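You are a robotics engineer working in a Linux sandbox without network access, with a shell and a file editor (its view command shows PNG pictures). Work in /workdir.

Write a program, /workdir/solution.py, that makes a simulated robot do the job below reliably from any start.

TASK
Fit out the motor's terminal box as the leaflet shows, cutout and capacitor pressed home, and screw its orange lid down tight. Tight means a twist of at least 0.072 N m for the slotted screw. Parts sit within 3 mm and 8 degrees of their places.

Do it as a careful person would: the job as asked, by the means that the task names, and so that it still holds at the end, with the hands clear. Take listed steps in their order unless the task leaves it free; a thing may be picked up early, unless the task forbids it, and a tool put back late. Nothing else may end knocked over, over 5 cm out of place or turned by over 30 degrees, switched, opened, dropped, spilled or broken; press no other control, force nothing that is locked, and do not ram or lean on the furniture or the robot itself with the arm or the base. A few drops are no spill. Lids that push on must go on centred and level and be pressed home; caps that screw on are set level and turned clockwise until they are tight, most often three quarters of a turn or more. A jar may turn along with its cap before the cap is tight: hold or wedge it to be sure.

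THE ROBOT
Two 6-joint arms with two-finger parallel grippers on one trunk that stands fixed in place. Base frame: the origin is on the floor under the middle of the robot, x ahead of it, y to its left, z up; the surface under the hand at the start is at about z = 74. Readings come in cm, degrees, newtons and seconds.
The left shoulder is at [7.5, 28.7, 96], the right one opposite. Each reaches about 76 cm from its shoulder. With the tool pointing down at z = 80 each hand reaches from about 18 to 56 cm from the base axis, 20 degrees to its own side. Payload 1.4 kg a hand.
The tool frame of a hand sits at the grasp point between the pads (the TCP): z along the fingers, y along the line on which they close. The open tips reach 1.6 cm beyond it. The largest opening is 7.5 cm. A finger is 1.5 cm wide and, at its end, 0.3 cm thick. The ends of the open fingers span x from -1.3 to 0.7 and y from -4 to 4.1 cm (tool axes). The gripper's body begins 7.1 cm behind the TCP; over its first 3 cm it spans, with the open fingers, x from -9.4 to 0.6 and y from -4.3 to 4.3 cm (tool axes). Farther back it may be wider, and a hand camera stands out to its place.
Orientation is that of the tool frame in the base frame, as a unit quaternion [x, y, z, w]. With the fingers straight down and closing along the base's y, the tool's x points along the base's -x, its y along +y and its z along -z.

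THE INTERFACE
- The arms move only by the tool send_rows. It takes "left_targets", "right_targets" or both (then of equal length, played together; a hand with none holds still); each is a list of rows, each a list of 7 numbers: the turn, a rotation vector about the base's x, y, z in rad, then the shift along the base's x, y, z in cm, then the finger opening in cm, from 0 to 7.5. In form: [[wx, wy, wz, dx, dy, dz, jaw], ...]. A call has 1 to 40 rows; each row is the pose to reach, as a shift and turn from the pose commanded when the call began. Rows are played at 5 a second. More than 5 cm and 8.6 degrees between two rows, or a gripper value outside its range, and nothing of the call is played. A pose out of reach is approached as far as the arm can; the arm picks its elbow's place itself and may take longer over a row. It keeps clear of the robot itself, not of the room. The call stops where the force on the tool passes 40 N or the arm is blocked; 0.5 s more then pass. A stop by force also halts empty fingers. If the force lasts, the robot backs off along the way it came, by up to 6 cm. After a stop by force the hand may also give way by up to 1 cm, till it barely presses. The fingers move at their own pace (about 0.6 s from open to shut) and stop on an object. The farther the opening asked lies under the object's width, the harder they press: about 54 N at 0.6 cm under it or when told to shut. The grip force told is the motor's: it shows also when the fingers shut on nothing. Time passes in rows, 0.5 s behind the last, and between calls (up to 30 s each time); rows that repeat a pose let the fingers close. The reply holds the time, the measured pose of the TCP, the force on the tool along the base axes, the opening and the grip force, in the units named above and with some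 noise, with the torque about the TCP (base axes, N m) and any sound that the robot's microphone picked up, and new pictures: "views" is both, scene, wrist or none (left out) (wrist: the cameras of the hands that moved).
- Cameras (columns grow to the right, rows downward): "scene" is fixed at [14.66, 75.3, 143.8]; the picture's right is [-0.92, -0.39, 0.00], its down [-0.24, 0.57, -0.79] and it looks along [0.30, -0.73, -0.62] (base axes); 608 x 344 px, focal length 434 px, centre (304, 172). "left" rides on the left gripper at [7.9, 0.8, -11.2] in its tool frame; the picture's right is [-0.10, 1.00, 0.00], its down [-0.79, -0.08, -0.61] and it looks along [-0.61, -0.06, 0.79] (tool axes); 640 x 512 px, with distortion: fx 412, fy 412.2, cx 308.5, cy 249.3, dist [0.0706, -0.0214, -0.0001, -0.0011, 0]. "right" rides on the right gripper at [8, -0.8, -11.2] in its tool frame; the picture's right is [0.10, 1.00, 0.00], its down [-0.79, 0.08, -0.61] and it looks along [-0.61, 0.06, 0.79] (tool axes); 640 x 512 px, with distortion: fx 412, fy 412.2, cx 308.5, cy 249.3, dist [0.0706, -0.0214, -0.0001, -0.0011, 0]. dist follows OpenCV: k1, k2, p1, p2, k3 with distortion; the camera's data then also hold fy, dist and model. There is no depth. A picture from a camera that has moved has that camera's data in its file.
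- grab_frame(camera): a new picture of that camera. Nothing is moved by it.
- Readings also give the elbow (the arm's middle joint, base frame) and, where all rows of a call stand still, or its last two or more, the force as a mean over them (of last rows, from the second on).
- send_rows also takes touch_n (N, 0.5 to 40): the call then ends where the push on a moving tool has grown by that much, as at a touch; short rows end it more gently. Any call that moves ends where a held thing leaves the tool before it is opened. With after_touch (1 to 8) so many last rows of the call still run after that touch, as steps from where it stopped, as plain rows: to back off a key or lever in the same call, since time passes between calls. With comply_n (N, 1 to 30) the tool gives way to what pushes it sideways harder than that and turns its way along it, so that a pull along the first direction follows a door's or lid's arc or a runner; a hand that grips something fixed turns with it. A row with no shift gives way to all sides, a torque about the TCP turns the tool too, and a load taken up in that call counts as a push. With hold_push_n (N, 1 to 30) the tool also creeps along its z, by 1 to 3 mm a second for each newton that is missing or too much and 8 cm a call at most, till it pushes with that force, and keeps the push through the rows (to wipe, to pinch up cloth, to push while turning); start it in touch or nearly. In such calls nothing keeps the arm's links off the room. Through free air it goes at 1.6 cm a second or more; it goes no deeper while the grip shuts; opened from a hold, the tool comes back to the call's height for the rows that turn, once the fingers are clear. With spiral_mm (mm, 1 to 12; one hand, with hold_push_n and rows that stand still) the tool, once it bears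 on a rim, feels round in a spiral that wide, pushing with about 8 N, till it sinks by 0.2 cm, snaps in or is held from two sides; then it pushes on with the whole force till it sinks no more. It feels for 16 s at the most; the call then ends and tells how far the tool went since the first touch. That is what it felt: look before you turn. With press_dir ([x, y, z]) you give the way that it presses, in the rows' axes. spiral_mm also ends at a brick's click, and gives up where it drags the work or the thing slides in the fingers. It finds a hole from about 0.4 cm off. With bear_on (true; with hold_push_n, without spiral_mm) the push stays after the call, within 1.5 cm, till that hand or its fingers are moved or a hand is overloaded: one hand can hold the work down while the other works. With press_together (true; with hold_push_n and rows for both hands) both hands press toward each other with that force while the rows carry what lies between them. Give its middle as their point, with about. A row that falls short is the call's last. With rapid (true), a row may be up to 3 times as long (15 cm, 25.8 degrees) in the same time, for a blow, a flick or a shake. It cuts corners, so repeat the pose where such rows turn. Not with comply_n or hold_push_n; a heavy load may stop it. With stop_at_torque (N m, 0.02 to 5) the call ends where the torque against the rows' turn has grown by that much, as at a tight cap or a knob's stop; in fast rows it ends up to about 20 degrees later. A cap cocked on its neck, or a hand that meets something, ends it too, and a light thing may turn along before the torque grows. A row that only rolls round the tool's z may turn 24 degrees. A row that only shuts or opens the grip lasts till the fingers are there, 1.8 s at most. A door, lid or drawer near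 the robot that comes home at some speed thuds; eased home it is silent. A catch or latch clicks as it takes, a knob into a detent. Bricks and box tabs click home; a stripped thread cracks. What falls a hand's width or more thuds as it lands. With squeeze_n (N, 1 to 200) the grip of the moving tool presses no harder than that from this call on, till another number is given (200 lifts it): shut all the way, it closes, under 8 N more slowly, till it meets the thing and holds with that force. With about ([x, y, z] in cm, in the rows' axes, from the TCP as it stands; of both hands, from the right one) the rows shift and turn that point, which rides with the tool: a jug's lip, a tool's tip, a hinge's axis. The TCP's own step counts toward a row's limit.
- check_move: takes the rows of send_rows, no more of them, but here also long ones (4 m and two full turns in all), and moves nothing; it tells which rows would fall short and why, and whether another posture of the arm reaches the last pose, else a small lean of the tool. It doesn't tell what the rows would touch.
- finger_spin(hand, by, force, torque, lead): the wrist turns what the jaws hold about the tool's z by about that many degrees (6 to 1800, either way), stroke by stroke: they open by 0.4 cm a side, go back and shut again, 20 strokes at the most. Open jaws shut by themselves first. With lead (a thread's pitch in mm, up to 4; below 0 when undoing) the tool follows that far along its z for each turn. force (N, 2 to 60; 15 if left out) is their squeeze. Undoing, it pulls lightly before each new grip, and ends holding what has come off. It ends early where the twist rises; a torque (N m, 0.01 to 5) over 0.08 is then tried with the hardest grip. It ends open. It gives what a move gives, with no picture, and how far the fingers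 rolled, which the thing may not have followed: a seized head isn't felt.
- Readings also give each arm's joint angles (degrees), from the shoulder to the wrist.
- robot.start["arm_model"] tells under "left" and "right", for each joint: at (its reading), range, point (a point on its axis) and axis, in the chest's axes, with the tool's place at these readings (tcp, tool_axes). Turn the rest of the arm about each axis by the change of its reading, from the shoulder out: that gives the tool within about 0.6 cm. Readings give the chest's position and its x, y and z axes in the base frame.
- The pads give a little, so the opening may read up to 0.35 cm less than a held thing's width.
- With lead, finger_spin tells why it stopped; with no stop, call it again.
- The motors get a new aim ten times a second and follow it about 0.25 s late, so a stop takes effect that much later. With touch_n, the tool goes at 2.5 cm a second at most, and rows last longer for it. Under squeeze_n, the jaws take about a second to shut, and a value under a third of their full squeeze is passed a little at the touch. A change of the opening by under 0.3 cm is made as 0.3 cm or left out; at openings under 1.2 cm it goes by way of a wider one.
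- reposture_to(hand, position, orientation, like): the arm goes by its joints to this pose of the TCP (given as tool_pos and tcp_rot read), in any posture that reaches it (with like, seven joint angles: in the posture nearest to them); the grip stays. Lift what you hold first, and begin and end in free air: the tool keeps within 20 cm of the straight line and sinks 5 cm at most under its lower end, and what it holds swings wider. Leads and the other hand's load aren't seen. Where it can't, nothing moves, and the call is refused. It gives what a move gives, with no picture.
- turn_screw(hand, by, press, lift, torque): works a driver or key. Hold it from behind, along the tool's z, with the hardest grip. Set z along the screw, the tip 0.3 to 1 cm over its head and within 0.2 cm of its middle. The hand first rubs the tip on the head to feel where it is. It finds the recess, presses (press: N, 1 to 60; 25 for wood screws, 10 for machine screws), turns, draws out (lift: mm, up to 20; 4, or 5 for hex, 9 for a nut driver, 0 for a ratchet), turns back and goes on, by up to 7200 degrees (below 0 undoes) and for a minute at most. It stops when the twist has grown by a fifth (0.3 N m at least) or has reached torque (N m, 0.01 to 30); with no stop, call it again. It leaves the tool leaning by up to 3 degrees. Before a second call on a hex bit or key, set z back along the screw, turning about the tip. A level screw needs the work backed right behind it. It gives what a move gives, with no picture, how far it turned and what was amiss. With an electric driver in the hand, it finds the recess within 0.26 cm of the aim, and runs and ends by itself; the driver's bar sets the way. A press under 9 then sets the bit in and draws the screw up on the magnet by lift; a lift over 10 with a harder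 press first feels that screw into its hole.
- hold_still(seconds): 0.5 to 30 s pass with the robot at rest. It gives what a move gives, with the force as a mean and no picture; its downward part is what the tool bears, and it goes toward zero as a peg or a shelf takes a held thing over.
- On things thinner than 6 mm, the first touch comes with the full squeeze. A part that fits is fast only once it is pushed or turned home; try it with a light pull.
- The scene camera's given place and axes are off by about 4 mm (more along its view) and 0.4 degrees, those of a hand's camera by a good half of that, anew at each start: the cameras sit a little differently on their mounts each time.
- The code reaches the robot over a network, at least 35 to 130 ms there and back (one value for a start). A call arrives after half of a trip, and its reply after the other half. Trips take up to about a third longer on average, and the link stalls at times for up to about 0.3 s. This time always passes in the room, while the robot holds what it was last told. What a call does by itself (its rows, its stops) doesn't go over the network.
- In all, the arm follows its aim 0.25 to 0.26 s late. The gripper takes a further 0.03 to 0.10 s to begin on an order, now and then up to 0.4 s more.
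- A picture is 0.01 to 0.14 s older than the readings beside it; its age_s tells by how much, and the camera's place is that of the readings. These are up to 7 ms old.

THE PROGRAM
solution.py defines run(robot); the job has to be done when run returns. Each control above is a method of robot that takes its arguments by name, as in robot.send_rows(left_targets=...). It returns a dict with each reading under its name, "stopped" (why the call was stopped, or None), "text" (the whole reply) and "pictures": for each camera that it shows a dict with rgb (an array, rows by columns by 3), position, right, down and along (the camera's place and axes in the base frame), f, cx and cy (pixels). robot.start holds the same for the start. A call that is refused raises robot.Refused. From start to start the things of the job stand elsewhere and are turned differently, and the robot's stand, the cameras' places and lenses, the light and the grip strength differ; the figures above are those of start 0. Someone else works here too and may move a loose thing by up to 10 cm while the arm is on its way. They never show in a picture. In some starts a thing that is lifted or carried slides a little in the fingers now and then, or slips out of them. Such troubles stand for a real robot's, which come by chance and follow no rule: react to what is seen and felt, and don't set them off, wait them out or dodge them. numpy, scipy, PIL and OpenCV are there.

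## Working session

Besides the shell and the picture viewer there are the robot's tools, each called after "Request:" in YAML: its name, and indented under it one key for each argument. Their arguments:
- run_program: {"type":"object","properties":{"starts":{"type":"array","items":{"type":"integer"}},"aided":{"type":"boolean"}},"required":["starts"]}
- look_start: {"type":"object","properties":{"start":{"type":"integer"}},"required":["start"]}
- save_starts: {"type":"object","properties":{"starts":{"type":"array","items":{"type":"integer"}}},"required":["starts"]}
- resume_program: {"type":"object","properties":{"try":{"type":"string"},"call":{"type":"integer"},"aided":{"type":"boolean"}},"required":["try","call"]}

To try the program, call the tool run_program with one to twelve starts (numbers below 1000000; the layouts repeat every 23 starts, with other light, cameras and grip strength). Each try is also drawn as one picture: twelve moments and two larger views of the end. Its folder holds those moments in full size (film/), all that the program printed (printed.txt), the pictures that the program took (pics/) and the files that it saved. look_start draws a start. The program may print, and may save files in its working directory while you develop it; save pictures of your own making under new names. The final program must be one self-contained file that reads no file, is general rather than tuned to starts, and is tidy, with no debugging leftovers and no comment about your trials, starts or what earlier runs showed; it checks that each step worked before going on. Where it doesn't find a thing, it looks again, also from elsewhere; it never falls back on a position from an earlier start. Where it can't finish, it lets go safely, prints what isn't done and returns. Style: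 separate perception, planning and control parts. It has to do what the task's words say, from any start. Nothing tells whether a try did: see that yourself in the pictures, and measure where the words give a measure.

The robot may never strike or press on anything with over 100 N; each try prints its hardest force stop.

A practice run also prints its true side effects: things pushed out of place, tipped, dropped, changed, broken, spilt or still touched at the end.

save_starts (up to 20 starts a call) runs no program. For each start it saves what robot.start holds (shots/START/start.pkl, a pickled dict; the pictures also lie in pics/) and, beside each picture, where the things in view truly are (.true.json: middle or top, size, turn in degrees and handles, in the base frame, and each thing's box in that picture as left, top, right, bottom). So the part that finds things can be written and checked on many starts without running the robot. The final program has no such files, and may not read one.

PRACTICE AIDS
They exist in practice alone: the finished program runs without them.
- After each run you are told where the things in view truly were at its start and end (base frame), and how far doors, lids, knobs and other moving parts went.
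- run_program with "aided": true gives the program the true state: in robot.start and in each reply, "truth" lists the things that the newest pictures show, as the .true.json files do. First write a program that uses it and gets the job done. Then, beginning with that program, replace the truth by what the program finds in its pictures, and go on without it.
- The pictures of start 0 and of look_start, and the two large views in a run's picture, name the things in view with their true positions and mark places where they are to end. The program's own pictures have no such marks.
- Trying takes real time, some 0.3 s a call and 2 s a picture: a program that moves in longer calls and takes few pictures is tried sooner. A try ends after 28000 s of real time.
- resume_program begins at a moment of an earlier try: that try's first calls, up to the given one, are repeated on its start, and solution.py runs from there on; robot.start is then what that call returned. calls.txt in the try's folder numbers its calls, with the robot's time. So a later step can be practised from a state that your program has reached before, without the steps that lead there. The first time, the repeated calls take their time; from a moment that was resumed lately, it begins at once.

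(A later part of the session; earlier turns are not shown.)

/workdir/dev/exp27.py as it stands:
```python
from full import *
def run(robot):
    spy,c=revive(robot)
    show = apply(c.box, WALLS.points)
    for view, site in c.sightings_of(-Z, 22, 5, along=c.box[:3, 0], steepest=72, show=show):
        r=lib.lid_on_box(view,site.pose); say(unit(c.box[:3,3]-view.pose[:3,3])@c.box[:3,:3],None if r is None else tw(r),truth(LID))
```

Request:
resume_program:
  try: "060_start10"
  call: 263
  aided: true

```text
start 10: the program ran to its end; ended at 456 s after 14 calls; force stops 0; side effects: none; picture: runs/061_start10/film.png
truly, at the start (base frame, cm): terminal block middle [34.1, -2.1, 74.7], turned -159.0 degrees; cable grommet middle [40.0, 9.3, 74.9], turned 54.0 degrees; hooded box lid middle [58.9, -30.8, 75.7], turned 9.0 degrees; run capacitor middle [34.6, 5.8, 75.5], turned -91.0 degrees; slotted screw middle [45.9, -37.1, 74.3], turned -163.0 degrees; slotted screw middle [39.6, -9.6, 74.3], turned -177.0 degrees; slotted screw middle [49.5, -36.3, 74.3], turned 143.0 degrees; slotted screw middle [33.8, -11.7, 74.3], turned -97.0 degrees; yellow wound pole middle [40.1, -52.0, 76.8], turned 0.0 degrees; blue wound pole middle [40.1, -45.0, 76.8], turned 0.0 degrees; red wound pole middle [40.1, -59.0, 76.8], turned 0.0 degrees; open pump motor middle [50.5, -0.9, 81.3], turned -90.0 degrees; yellow wound pole middle [47.1, -52.0, 76.8], turned 0.0 degrees; blue wound pole middle [47.1, -45.0, 76.8], turned 0.0 degrees; red wound pole middle [47.1, -59.0, 76.8], turned 0.0 degrees; cross screwdriver middle [57.7, -45.5, 84.8], turned -107.0 degrees
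truly, at the end (base frame, cm): terminal block middle [47.5, 2.2, 87.1], turned -90.0 degrees; cable grommet middle [50.5, -6.2, 87.6], turned 90.0 degrees; hooded box lid middle [50.6, 0.4, 90.2], turned 90.0 degrees; slotted screw middle [39.6, -9.6, 74.3], turned -177.0 degrees; open pump motor middle [50.5, -0.9, 81.3], turned -90.0 degrees; flat screwdriver middle [60.0, 23.2, 85.3], turned -86.0 degrees; blue wound pole middle [40.1, -45.0, 76.8], turned 0.0 degrees; yellow wound pole middle [40.1, -52.0, 76.8], turned 0.0 degrees; red wound pole middle [40.1, -59.0, 76.8], turned 0.0 degrees; blue wound pole middle [47.1, -45.0, 76.8], turned 0.0 degrees; yellow wound pole middle [47.1, -52.0, 76.8], turned 0.0 degrees; red wound pole middle [47.1, -59.0, 76.8], turned 0.0 degrees; cross screwdriver middle [57.7, -45.5, 84.8], turned -107.0 degrees
[ 0.89 -0.09 -0.45] [0.43 0.32 0.29 0.16 0.45 0.09] [(0.1, 0.4, 1.6, 3, -180.0)]
[ 0.77  0.44 -0.45] [ 1.59  1.62 -0.12 -0.08  0.01  0.27] [(0.1, 0.4, 1.6, 3, -180.0)]
[ 0.8  -0.1  -0.59] [-0.59 -1.79  0.06  0.15  0.43  0.09] [(0.1, 0.4, 1.6, 3, -180.0)]
[ 0.79  0.33 -0.51] [ 1.23  1.18  0.25 -0.16  0.04  0.41] [(0.1, 0.4, 1.6, 3, -180.0)]
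[ 0.77 -0.39 -0.51] [ 2.38 -1.47  0.85 -0.05  0.39  0.54] [(0.1, 0.4, 1.6, 3, -180.0)]
```

```bash
cd /workdir; ls; wc -l src/*.py; cat solution.py; ls dev | head -80; ls runs | tail -20
```

```text
dev
pics
runs
shots
solution.py
src
start0
tmp
tools
   192 src/10_geometry.py
   192 src/20_shapes.py
    87 src/25_parts.py
   228 src/30_vision.py
   119 src/35_finding.py
   335 src/37_bench.py
   543 src/40_planning.py
   162 src/50_control.py
   238 src/60_job.py
   391 src/70_fitting.py
   178 src/80_steps.py
  2665 total
import sys; sys.path.insert(0,'/workdir/dev')
from exp27 import run
__pycache__
akin.py
bias.py
boxba.py
boxobs.py
caldbg.py
edge.py
errfit.py
errfit2.py
ex.py
exp1.py
exp10.py
exp11.py
exp12.py
exp13.py
exp14.py
exp15.py
exp16.py
exp17.py
exp18.py
exp19.py
exp2.py
exp20.py
exp21.py
exp22.py
exp23.py
exp24.py
exp25.py
exp26.py
exp27.py
exp3.py
exp4.py
exp5.py
exp6.py
exp7.py
exp8.py
exp9.py
findtest.py
fingerfit.py
fitbox.py
fric.py
full.py
hard.py
hard2.py
harness.py
kin.py
leaf.py
leaf2.py
lib.py
lidba.py
measure.py
mounts.py
partba.py
plantest.py
plat.py
refresh.py
run1.py
s6.py
sag.py
sag2.py
sag3.py
showmap.py
sv.py
t1.py
t2.py
tracer.py
vis0.py
why.py
why2.py
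054_start5
054_start7
055_start14
055_start15
055_start16
055_start17
055_start18
055_start19
055_start20
055_start21
055_start22
056_start4
057_start9
058_start9
059_start9
060_start1
060_start10
060_start13
060_start16
061_start10
```

```bash
cd /workdir; cat src/70_fitting.py src/80_steps.py
```

```text
class Load:
    """A part in a hand: its grip is its pose in the tool's frame."""

    def __init__(self, hand, part, grip, width):
        self.hand, self.part, self.grip, self.width = hand, part, grip, width

    def felt(self):
        return -0.36 < self.hand.opening - self.width < 0.25

    def check(self, view, screens=(), least=2.0):
        """Makes sure that the part is still held; returns whether it has moved by more than least pixels."""
        fit = fit_held(view, self.part, self.grip, screens)
        if not self.felt() or fit.share < 0.45:
            raise Trouble(f"the {self.part.name} is not in the fingers as it should be")
        before = view.tool @ self.grip
        ends = np.array([self.part.low, self.part.high])
        moved = np.abs(view.project(ends, fit.pose) - view.project(ends, before)).max() > least
        if moved:
            self.grip = inverse(view.tool) @ fit.pose
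        return moved


class Site:
    """The box, or the lid once it is on, as one arm's camera last saw it, with the parts that are in it."""

    def __init__(self, hand, pose, placed):
        self.hand, self.pose = hand, pose
        self.shape = CLOSED_BOX if any(part is LID for part, _ in placed) else BOX
        self.parts = [(part.shape, seat) for part, seat in placed if self.shape is BOX or part is SCREW]

    def screens(self):
        return [(shape, self.pose @ seat) for shape, seat in self.parts + [(self.shape, np.eye(4))]]

    def sight(self, held=()):
        """Takes a picture and fits the site's pose to it; held lists shapes and their grips."""
        return self.fit_to(self.hand.look(), held)

    def fit_to(self, view, held=()):
        screens = self.screens()[:-1] + [(shape, view.tool @ grip) for shape, grip in held]
        start = best_shift(view, self.shape, self.pose, 1.2, screens)
        self.fit = fit_shape(view, self.shape, start, belief(0.7, 0.5), (7, 5, 3, 2, 2), screens=screens)
        if self.fit.share < 0.45 or self.fit.count < 25:
            raise Trouble("the box does not look as expected")
        self.pose = self.fit.pose
        return view


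class Approach:
    """A held part on its way to a seat. Offsets are those of its lowest point, in the site's axes."""

    def __init__(self, load, site, seat, rng):
        self.load, self.hand, self.site, self.seat, self.rng = load, load.hand, site, seat, rng
        self.seating, self.doubt = SEATINGS[load.part], None

    def tool(self, offset):
        return self.site.pose @ shift(*offset) @ self.seat @ inverse(self.load.grip)

    def offset(self):
        foot = [self.load.part.low * Z]
        return (apply(inverse(self.site.pose) @ self.hand.pose @ self.load.grip, foot) - apply(self.seat, foot))[0]

    def sight(self):
        view = self.site.sight([(self.load.part.shape, self.load.grip)])
        if self.load.check(view, self.site.screens()) or self.doubt is None:
            sight = unit((view.tool @ self.load.grip - view.pose)[:3, 3]) @ self.site.pose[:3, :3]
            self.doubt = Doubt(sight, self.rng)

    def shake_in(self):
        """Pushes straight down on a part that is part of the way in, and rocks it a little."""
        for newtons in (3, 6):
            here = self.offset()
            for sway in (0.25 * X, -0.25 * X, 0.25 * Y, -0.25 * Y, 0 * Z):
                self.hand.bear(self.tool(here + sway - 0.3 * Z), (self.site.pose @ self.seat)[:3, 3], newtons, 1)
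            if self.offset()[2] < self.seating.inside - 0.25:
                break
        self.sight()

    def find_way_in(self, tries=30):
        """Touches down lightly till the part sinks past the height at which a miss is stopped, correcting the
        command each time by a share of the miss that the camera saw. Returns the command for the seat."""
        seating, entry = self.seating, max(self.seating.ledges)
        self.hand.reach(self.tool((0, 0, entry + 0.7)), 0.3)
        self.sight()
        aim, doubt = np.zeros(3), None
        for count in range(tries):
            if doubt is not self.doubt:
                doubt, command, since = self.doubt, self.tool(aim), count
            command[2, 3] = self.tool(aim)[2, 3]
            self.hand.dip(command, *((entry + 0.7, min(seating.ledges) - 0.65) if count > since else (entry + 1, entry + 0.5)))
            self.sight()
            if seating.inside <= (self.offset() - aim)[2] < entry - 0.2:
                self.shake_in()
            last, miss = aim, self.offset() - aim
            if miss[2] < seating.inside and abs(miss[1]) < seating.slack * (1 + count / 10):
                return command
            if miss[2] >= seating.inside and count > since:
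                self.doubt.stopped_at(self.offset(), seating.ledges)
                aim = self.doubt.aim(self.rng)
            command[:3, 3] += self.site.pose[:3, :3] @ (aim - last - max(0.4, 1 / (1 + 0.4 * (count - since))) * miss)
        raise Trouble(f"the {self.load.part.name} does not go in")

    def lower(self, command):
        """Lowers the part that has found its way in, and pushes on it."""
        if self.seating.push:
            heights = np.arange(min(self.seating.ledges) - 0.65, -0.1, -0.3)
            self.hand.follow([self.hand.arm.solve(shift(z=z) @ command) for z in (*heights, -0.1)])
        for newtons in np.arange(3, self.seating.push + 1, 3):
            if not self.hand.snapped:
                self.hand.bear(shift(z=-0.1) @ command, (self.site.pose @ self.seat)[:3, 3], newtons)
        self.hand.ease()

    def go_in(self, space):
        self.sight()
        self.lower(self.find_way_in())


class Covering(Approach):
    """The lid on its way onto the box. It hides the box, which is therefore sighted from beside it."""

    def lookouts(self, space):
        """Offsets at which the box is in sight: on both sides of it where the arm can get there."""
        offsets = np.array([(x, 0, self.seating.above) for x in (-5.5, 5.5, -4, 4)])
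        tools = np.array([self.tool(offset) for offset in offsets])
        cost = sum(space.work_cost(shift(z=z) @ tools, self.load.width) for z in (0, 1))
        if not np.isfinite(cost).any():
            raise Trouble("the box cannot be seen past the lid")
        return offsets[np.isfinite(cost)][:2]

    def aim_from(self, lookouts):
        poses = []
        for offset in lookouts:
            self.hand.reach(self.tool(offset + Z))
            self.hand.dip(self.tool(offset), 1, 0)
            self.sight()
            poses.append(self.site.pose)
        self.site.pose = poses[0] @ from_twist(twist(inverse(poses[0]) @ poses[-1]) / 2)
        self.hand.reach(self.tool(self.seating.above * Z))

    def hover(self):
        """The command that brings the lid right over the box, as it lies in the fingers after that."""
        for _ in range(4):
            command = self.hand.land(self.tool(0 * Z), 1.7, 0.9)
            if not self.load.check(self.hand.look()):
                return command
        raise Trouble("the lid keeps sliding in the fingers")

    def set_on(self, command):
        """Lowers the lid till its lips are between the walls, and a little to one side if they land on these."""
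        asides, aim = itertools.cycle((0.1, -0.1, 0.2, -0.2, 0.0)), 0.0
        for count in range(14):
            self.hand.dip(command, 1.5, -0.3)
            x, y, z = self.offset()
            inside = z < self.seating.inside + 0.005 * count
            if inside and abs(y) < self.seating.slack * (1 + count / 6):
                return
            aim = x if inside else next(asides) if abs(x - aim) < 0.06 else aim
            command = shift(*self.site.pose[:3, :3] @ (0.7 * (aim - x), -0.7 * y, 0)) @ command
        raise Trouble("the lid does not go onto the box")

    def go_in(self, space):
        self.load.check(self.hand.look())
        self.aim_from(self.lookouts(space))
        self.set_on(self.hover())


class Driver:
    """Turns one screw home with the fingertips, stroke by stroke."""

    def __init__(self, site, hole, tools):
        self.site, self.hand, self.hole, self.tools = site, site.hand, hole, tools
        self.commands, self.sure = None, 0

    def miss(self):
        """How far the fingertips are from where a stroke begins."""
        return (apply(self.hand.pose, [TIP_Z * Z]) - apply(self.site.pose @ self.tools[0], [TIP_Z * Z]))[0]

    def take_hold(self):
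        """Comes down around the head and shuts the fingers on it; the camera checks the first landings."""
        hand = self.hand
        for count in range(8):
            hand.dip(self.commands[0], STROKE_LIFT, -STROKE_PRESS)
            if self.sure < 2 or np.linalg.norm(self.miss()[:2]) > 0.15:
                self.site.sight()
                miss = self.miss()
                self.commands[:, :2, 3] -= (0.8 if count == self.sure == 0 else 0.5) * miss[:2]
                self.commands[:, 2, 3] = (self.site.pose @ self.tools)[:, 2, 3]
                self.sure = self.sure + 1 if np.linalg.norm(miss[:2]) < 0.12 else 0
                if np.linalg.norm(miss[:2]) > 0.2:
                    continue
            hand.set_jaw(0)
            if 0.6 < hand.opening < 1.1:
                return
            self.sure = 0
            hand.set_jaw(STROKE_OPENING)
        raise Trouble("a screw's head cannot be gripped")

    def stroke(self):
        """One turn and the way back; returns the degrees turned and whether the twist ended the turn."""
        hand, tight = self.hand, False
        self.take_hold()
        postures = hand.arm.solve(shift(z=-STROKE_PRESS) @ self.commands)
        try:
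            hand.follow([*postures[1:], postures[-1]], stop_at_torque=TIGHT_TORQUE)
        except Stopped as stop:
            tight, self.sure = "torque" in str(stop), min(self.sure, 1)
        reached = int(np.argmin(np.linalg.norm(postures - hand.posture, axis=1)))
        turned = 5.0 * reached if hand.opening > 0.6 else 0.0
        hand.set_jaw(STROKE_OPENING)
        hand.follow(hand.arm.solve(shift(z=STROKE_LIFT) @ self.commands[[reached, *range(reached, -1, -1)]]))
        return turned, tight and turned < 45

    def tighten(self, degrees):
        """Strokes till the twist has stopped two of them in a row; False if these degrees don't lead to that."""
        self.site.sight()
        self.commands, stops = self.site.pose @ self.tools, 0
        while degrees > 0 and stops < 2:
            turned, tight = self.stroke()
            degrees, stops = degrees - max(turned, 30), stops + 1 if tight else 0
        return stops == 2


class Fitter(Workcell):
    """Takes the parts from the bench and puts them into their places."""

    def touch_down(self, hand, thing, grasp):
        """Sets the open fingertips on the bench, which tells how far away that is, and then around a thing."""
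        command = thing.pose @ grasp
        for count in range(6):
            hand.dip(command, 1.5, -0.6)
            pose = find_at_fingertips(hand.look(), thing)
            if pose is None:
                break
            thing.pose, miss = pose, (pose @ grasp - hand.pose)[:2, 3]
            if np.linalg.norm(miss) < 0.1 + 0.03 * count:
                return
            command = frame((pose @ grasp)[:3, :3], (*(command[:2, 3] + miss / (1 + 0.3 * count)), (pose @ grasp)[2, 3]))
        raise Trouble(f"the fingers do not get around the {thing.part.name}")

    def pick(self, thing, move):
        hand, part = self.hands[move.hand], thing.part
        hand.jaw = move.opening
        self.travel(hand, hand.arm.solve(shift(z=BENCH_RISE) @ thing.pose @ move.tool))
        pose = find_again(hand.look(), thing)
        if pose is None:
            raise Trouble(f"the {part.name} is no longer where it was")
        thing.pose = pose
        if part is SCREW:
            self.touch_down(hand, thing, move.tool)
        else:
            hand.settle(shift(z=0.8) @ pose @ move.tool, (0.1, 0.1, 0.3), 3)
            hand.reach(pose @ move.tool, 0.3)
        self.load = self.pinch_askew(hand, thing, move) if move.askew else self.grip_squarely(hand, thing, move)
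        if not self.load.felt():
            self.let_go(BENCH_RISE, BENCH_SPARE)
            raise Trouble(f"the fingers did not close on the {part.name} as they should")
        self.loose.remove(thing)
        hand.reach(shift(z=BENCH_RISE) @ hand.pose)
        hand.rest()
        if not move.askew:
            self.load.check(hand.look(), least=0.0)

    def grip_squarely(self, hand, thing, move):
        grip = move.grip.copy()
        grip[[0, 2], 3] = (inverse(hand.pose) @ thing.pose)[[0, 2], 3]
        hand.set_jaw(0)
        return Load(hand, thing.part, grip, move.width)

    def pinch_askew(self, hand, thing, move):
        """Shuts the jaws while the tool sinks, so that the lower finger stays down."""
        posture = hand.arm.solve(shift(z=-move.sink - 0.3 * (thing.part is not LID)) @ hand.pose)
        hand.jaw = (move.opening + move.width) / 2
        hand.send([hand.command + posture - hand.posture], 0.2)
        hand.set_jaw(0)
        return Load(hand, thing.part, move.grip, max(hand.opening, 0.7))

    def let_go(self, rise, spare):
        hand, width = self.load.hand, max(self.load.width, self.load.hand.opening)
        hand.set_jaw(width + spare)
        self.load = None
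        hand.reach(shift(z=rise) @ hand.pose, 0.3)
        hand.rest()

    def put_down(self, station):
        """Sets the held part down on the bench."""
        load, hand = self.load, self.load.hand
        self.travel(hand, hand.arm.solve(shift(z=station.rise) @ station.pose @ inverse(load.grip)))
        with contextlib.suppress(Trouble):
            load.check(hand.look())
        if not load.felt():
            raise Trouble(f"the {load.part.name} has slipped out of the fingers")
        hand.reach(shift(z=-0.7) @ station.pose @ inverse(load.grip), 0.15)
        hand.ease()
        rest = int(np.argmax([rest[2, :3] @ station.pose[2, :3] for rest in load.part.rests]))
        self.loose.append(Thing(load.part, rest, hand.pose @ load.grip))
        self.let_go(station.rise, station.spare)

    def site(self, hand):
        return Site(hand, self.box, self.placed)

    def insert(self, station):
        """Sets the held part into its seat and lets go; returns the site as last seen, and the seat."""
        load, seating = self.load, SEATINGS[self.load.part]
        seat = shift(z=-seating.release) @ inverse(self.box) @ station.pose
        approach = (Covering if load.part is LID else Approach)(load, self.site(load.hand), seat, self.rng)
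        self.travel(load.hand, load.hand.arm.solve(approach.tool(seating.above * Z)))
        load.hand.snapped = False
        approach.go_in(self.space(load.hand))
        self.let_go(station.rise, station.spare)
        return approach.site, seat

    def press_home(self, part, seat):
        """Presses on a part's top with the fingertips, harder and harder till it is heard to snap."""
        opening, sunk = (1.4, 0.25) if part is CAPACITOR else (0.0, 0.0)
        top = seat[:3, 3] + (part.high - sunk) * Z
        plan = plan_press([self.space(hand) for hand in self.usable], self.box @ shift(*top), HARDEST_PRESS, opening)
        if plan is None:
            raise Missing(f"the {part.name} cannot be reached for pressing")
        hand, tool = self.hands[plan[0]], inverse(self.box) @ plan[1]
        hand.jaw, hand.snapped, site = opening, False, self.site(hand)
        self.travel(hand, hand.arm.solve(shift(z=3) @ self.box @ tool))
        site.sight()
        hand.settle(shift(z=0.9) @ site.pose @ tool, (0.08, 0.08, 0.2), 3)
        hand.reach(shift(z=-0.25) @ site.pose @ tool, 0.15)
        with contextlib.suppress(Stopped):
            for newtons in np.arange(4, HARDEST_PRESS + 1, 3):
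                if not hand.snapped:
                    hand.bear(shift(z=-0.25) @ site.pose @ tool, apply(site.pose, [top])[0], newtons)
        hand.follow([hand.arm.solve(site.pose @ tool)], 0.5)
        hand.reach(shift(z=3) @ site.pose @ tool, 0.3)
        return hand.snapped

    def goals(self, part, seats):
        """The stations at which a part is let go over these seats."""
        seating, (spare, touch) = SEATINGS[part], {LID: (1.2, 0.1), SCREW: (0.7, 0.0)}.get(part, (0.5, 0.1))
        return [Station(self.box @ shift(z=seating.release) @ s, spare, seating.above - seating.release, touch) for s in seats]

    def plan(self, thing, goals):
        """The first move that brings a loose part towards one of the goals, or None."""
        part, spaces = thing.part, [self.space(hand, thing) for hand in self.usable]
        stops = functools.partial(bench_stops, part, range(thing.rest + 1), spaces[0], self.clutter, self.box)
        moves = plan_moves(part, on_bench(part, thing.pose), goals, stops, spaces)
        return moves[0] if moves else plan_fetch(thing, stops(), spaces, self.rng)

    def next_move(self, thing, goals):
        """Plans a move. Where there is none, more looks clear the map, and then its margins are cut."""
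        views = []
        for self.clutter.slack in (0.0, 0.0, 0.7, 1.5):
            move = self.plan(thing, goals)
            if move:
                return move
            views.append(self.look_at(thing.pose[:3, 3], 25, views))
            self.study(views[-1:])
        raise Missing(f"the {thing.part.name} lies where it cannot be gripped")

    def target(self, move, goals):
        """The goal that the held part can be brought to as it truly lies in the fingers, or None."""
        load = self.load
        if not move.final:
            return None
        if angle_between(load.grip, move.grip) < 5 and np.linalg.norm((load.grip - move.grip)[:3, 3]) < 0.3:
            return move.target
        eased = [Station(goal.pose, goal.spare, goal.rise, goal.touch - 0.12) for goal in goals]
        return easiest_stop(eased, self.space(load.hand), load.grip, load.width)

    def set_aside(self):
        """Sets the held part down wherever that is easiest."""
        load, space = self.load, self.space(self.load.hand)
        stops = bench_stops(load.part, range(len(load.part.rests)), space, self.clutter, self.box)
        stop = easiest_stop(stops, space, load.grip, load.width)
        if stop is None:
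            stop = easiest_stop([Station(s.pose, 0.5, s.rise, -0.6) for s in stops], space, load.grip, load.width)
        if stop is None:
            raise Missing(f"there is no room to set the {load.part.name} down")
        self.put_down(stop)

    def recover(self):
        """After trouble: lifts the hand clear and, if it still holds a part, sets that down on the bench."""
        for hand in self.out:
            with contextlib.suppress(Stopped):
                if not self.load and hand.jaw < hand.opening - 0.3:
                    hand.set_jaw(hand.opening + 0.8)
                hand.lead = np.zeros(6)
                hand.reach(shift(z=np.clip(RIM_Z + 5 - hand.pose[2, 3], 0, 3)) @ hand.pose, 0.3)
                hand.rest()
        if self.load and self.load.hand.opening > 0.25:
            self.set_aside()
        elif self.load:
            self.lost.append(self.load.hand.pose[:3, 3])
            self.load = None


class Job(Fitter):
    """The leaflet's steps, each tried till it is seen to have worked."""

    def __init__(self, robot):
        super().__init__(robot)
        self.holes = [frame(pos=hole + LID_PLATE * Z) for hole in HOLES]

    def persist(self, step, tries=8):
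        """Does a step, and starts it over after any trouble that may be mended."""
        for attempt in range(tries):
            try:
                if attempt:
                    self.recover()
                return step()
            except Trouble as trouble:
                if isinstance(trouble, Missing) or attempt == tries - 1:
                    raise
                print(f"Trying again: {trouble}.")
            finally:
                if self.clutter:
                    self.clutter.slack = 0.0

    def look_over(self):
        self.persist(self.survey, 3)
        self.map_bench(list(PARTS) + [SCREW] * (len(self.holes) - 1))

    def bring(self, part, seats):
        """Fetches a part, if need be by way of other places on the bench, and sets it into one of the seats."""
        goals = self.goals(part, seats)
        for _ in range(5):
            thing = self.locate(part)
            move = self.next_move(thing, goals)
            self.pick(thing, move)
            goal = self.target(move, goals)
            if goal:
                return self.insert(goal)
            if move.final:
                self.set_aside()
            else:
                self.put_down(move.target)
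        raise Trouble(f"the {part.name} does not get any nearer to its place")

    def sightings_of(self, place, distance, count=3, **wishes):
        """Pictures of a place in the box's frame from several sides, each with the site fitted to it."""
        views = []
        for _ in range(count):
            views.append(self.look_at(apply(self.box, [place])[0], distance, views, **wishes))
            site = self.site(self.hands[views[-1].hand])
            with contextlib.suppress(Trouble):
                yield site.fit_to(views[-1]), site

    def seated(self, part, site, seat):
        """The pose of a part in its seat's frame, from a picture by the hand that set it and then from elsewhere."""
        for view, site in itertools.chain([(site.sight(), site)], self.sightings_of(seat[:3, 3], 18)):
            pose = find_seated(view, part, site.pose @ seat, site.screens())
            if pose is not None and np.linalg.norm((pose - site.pose @ seat)[:3, 3]) < 0.3:
                return inverse(site.pose @ seat) @ pose
        self.lost.append(self.box[:3, 3])
        raise Trouble(f"the {part.name} is not in its place")

    def install(self, part):
        site, seat = self.bring(part, part.seats)
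        snapped = site.hand.snapped
        self.seated(part, site, seat)
        self.placed.append((part, seat))
        return seat, snapped

    def fit(self, part):
        seat, snapped = self.persist(functools.partial(self.install, part))

        def press():
            if not self.press_home(part, seat):
                raise Trouble(f"the {part.name} has not snapped home")

        if SEATINGS[part].snaps and not snapped:
            self.persist(press, 4)

    def lid_offset(self):
        """The lid's pose in the box's frame, seen from the side; None if no picture shows it on the box."""
        show = apply(self.box, WALLS.points)
        for view, site in self.sightings_of(-Z, 22, along=self.box[:3, 0], steepest=72, show=show):
            offset = lid_on_box(view, site.pose)
            if offset is not None:
                return offset
        return None

    def cover(self):
        """Puts the lid on, and lifts and sets it again till its holes are over the box's."""
        aim = np.eye(4)
        for count in range(6):
            _, seat = self.bring(LID, [aim @ seat for seat in LID.seats])
            self.placed.append((LID, np.eye(4)))
            offset = self.lid_offset()
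            if offset is not None and abs(offset[1, 3]) < LID_PLAY + 0.02 * count and offset[2, 3] < LID_LIP / 4:
                return
            self.placed.pop()
            self.loose.append(Thing(LID, 0, self.box))
            self.loose[-1].pose = self.box @ (np.eye(4) if offset is None else offset)
            aim = aim if offset is None or abs(offset[1, 3]) > 0.25 else shift(y=-0.7 * offset[1, 3]) @ aim
        raise Trouble("the lid does not sit squarely on the box")

    def screw_in(self, hole):
        """The entry of the screw that stands in a hole, among the placed parts; or None."""
        return next((p for p in self.placed if p[0] is SCREW and np.allclose(hole[:2, 3], p[1][:2, 3])), None)

    def start_screw(self):
        free = [hole for hole in self.holes if not self.screw_in(hole)]
        site, seat = self.bring(SCREW, [hole @ turn for hole in free for turn in SCREW.seats])
        self.seated(SCREW, site, seat @ shift(z=SCREW_STANDS))
        self.placed.append((SCREW, seat @ shift(z=SCREW_STANDS)))

    def screw_height(self, hole):
        """How high a screw's head stands over the lid, seen from the side; None if no picture shows it."""
        for view, site in self.sightings_of(hole[:3, 3], 15, along=self.box[:3, 1], steepest=65):
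            height = head_height(view, site.pose @ hole, site.screens())
            if height is not None:
                return height
        return None

    def tighten(self, hole):
        screw = self.screw_in(hole)
        if screw is None:
            raise Missing("there is no screw in this hole")
        others = [entry for entry in self.placed if entry is not screw]
        self.placed = others
        try:
            plan = plan_strokes([self.space(hand) for hand in self.usable], (self.box @ hole)[:3, 3])
            if plan is None:
                raise Missing("the screw cannot be reached for turning")
            hand = self.hands[plan[0]]
            hand.jaw = STROKE_OPENING
            self.travel(hand, hand.arm.solve(shift(z=STROKE_LIFT + 1) @ plan[1][0]))
            tight = Driver(self.site(hand), hole, inverse(self.box) @ plan[1]).tighten(1.4 * SCREW_TURN)
            hand.reach(shift(z=1.5) @ hand.pose)
            height = self.screw_height(hole)
        finally:
            self.placed = others + [screw]
        if not tight or height is None or height > SCREW_SEATED + 0.15:
            raise Trouble("a screw is not yet tight on the lid")
        self.placed = others + [(SCREW, hole @ shift(z=SCREW_SEATED))]

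    def steps(self):
        """Each step's name, the step, and whether the later ones depend on it."""
        yield "look over the bench", self.look_over, True
        for part in FITTINGS:
            yield f"fit the {part.name}", functools.partial(self.fit, part), True
        yield "put the lid on", functools.partial(self.persist, self.cover), True
        for number in range(len(self.holes)):
            yield f"set screw {number + 1}", functools.partial(self.persist, self.start_screw), False
        for number in (0, 3, 1, 2):
            turn = functools.partial(self.tighten, self.holes[number])
            yield f"tighten the screw in hole {number + 1}", functools.partial(self.persist, turn, 4), False

    def withdraw(self):
        """Sets down what a hand still holds and takes both arms away from the work."""
        for step in (self.recover, *(functools.partial(self.park, hand) for hand in self.hands.values())):
            try:
                self.persist(step, 3)
            except Trouble as trouble:
                print(f"While withdrawing: {trouble}.")


def run(robot):
    job, undone, blocked = Job(robot), [], False
    for name, step, needed in job.steps():
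        try:
            if not blocked:
                step()
                continue
        except Trouble as trouble:
            print(f"Could not {name}: {trouble}.")
            job.withdraw()
            blocked = needed
        undone.append(name)
    job.withdraw()
    print("Not done: " + "; ".join(undone) + "." if undone else "The box is fitted out and its lid is screwed down.")
```

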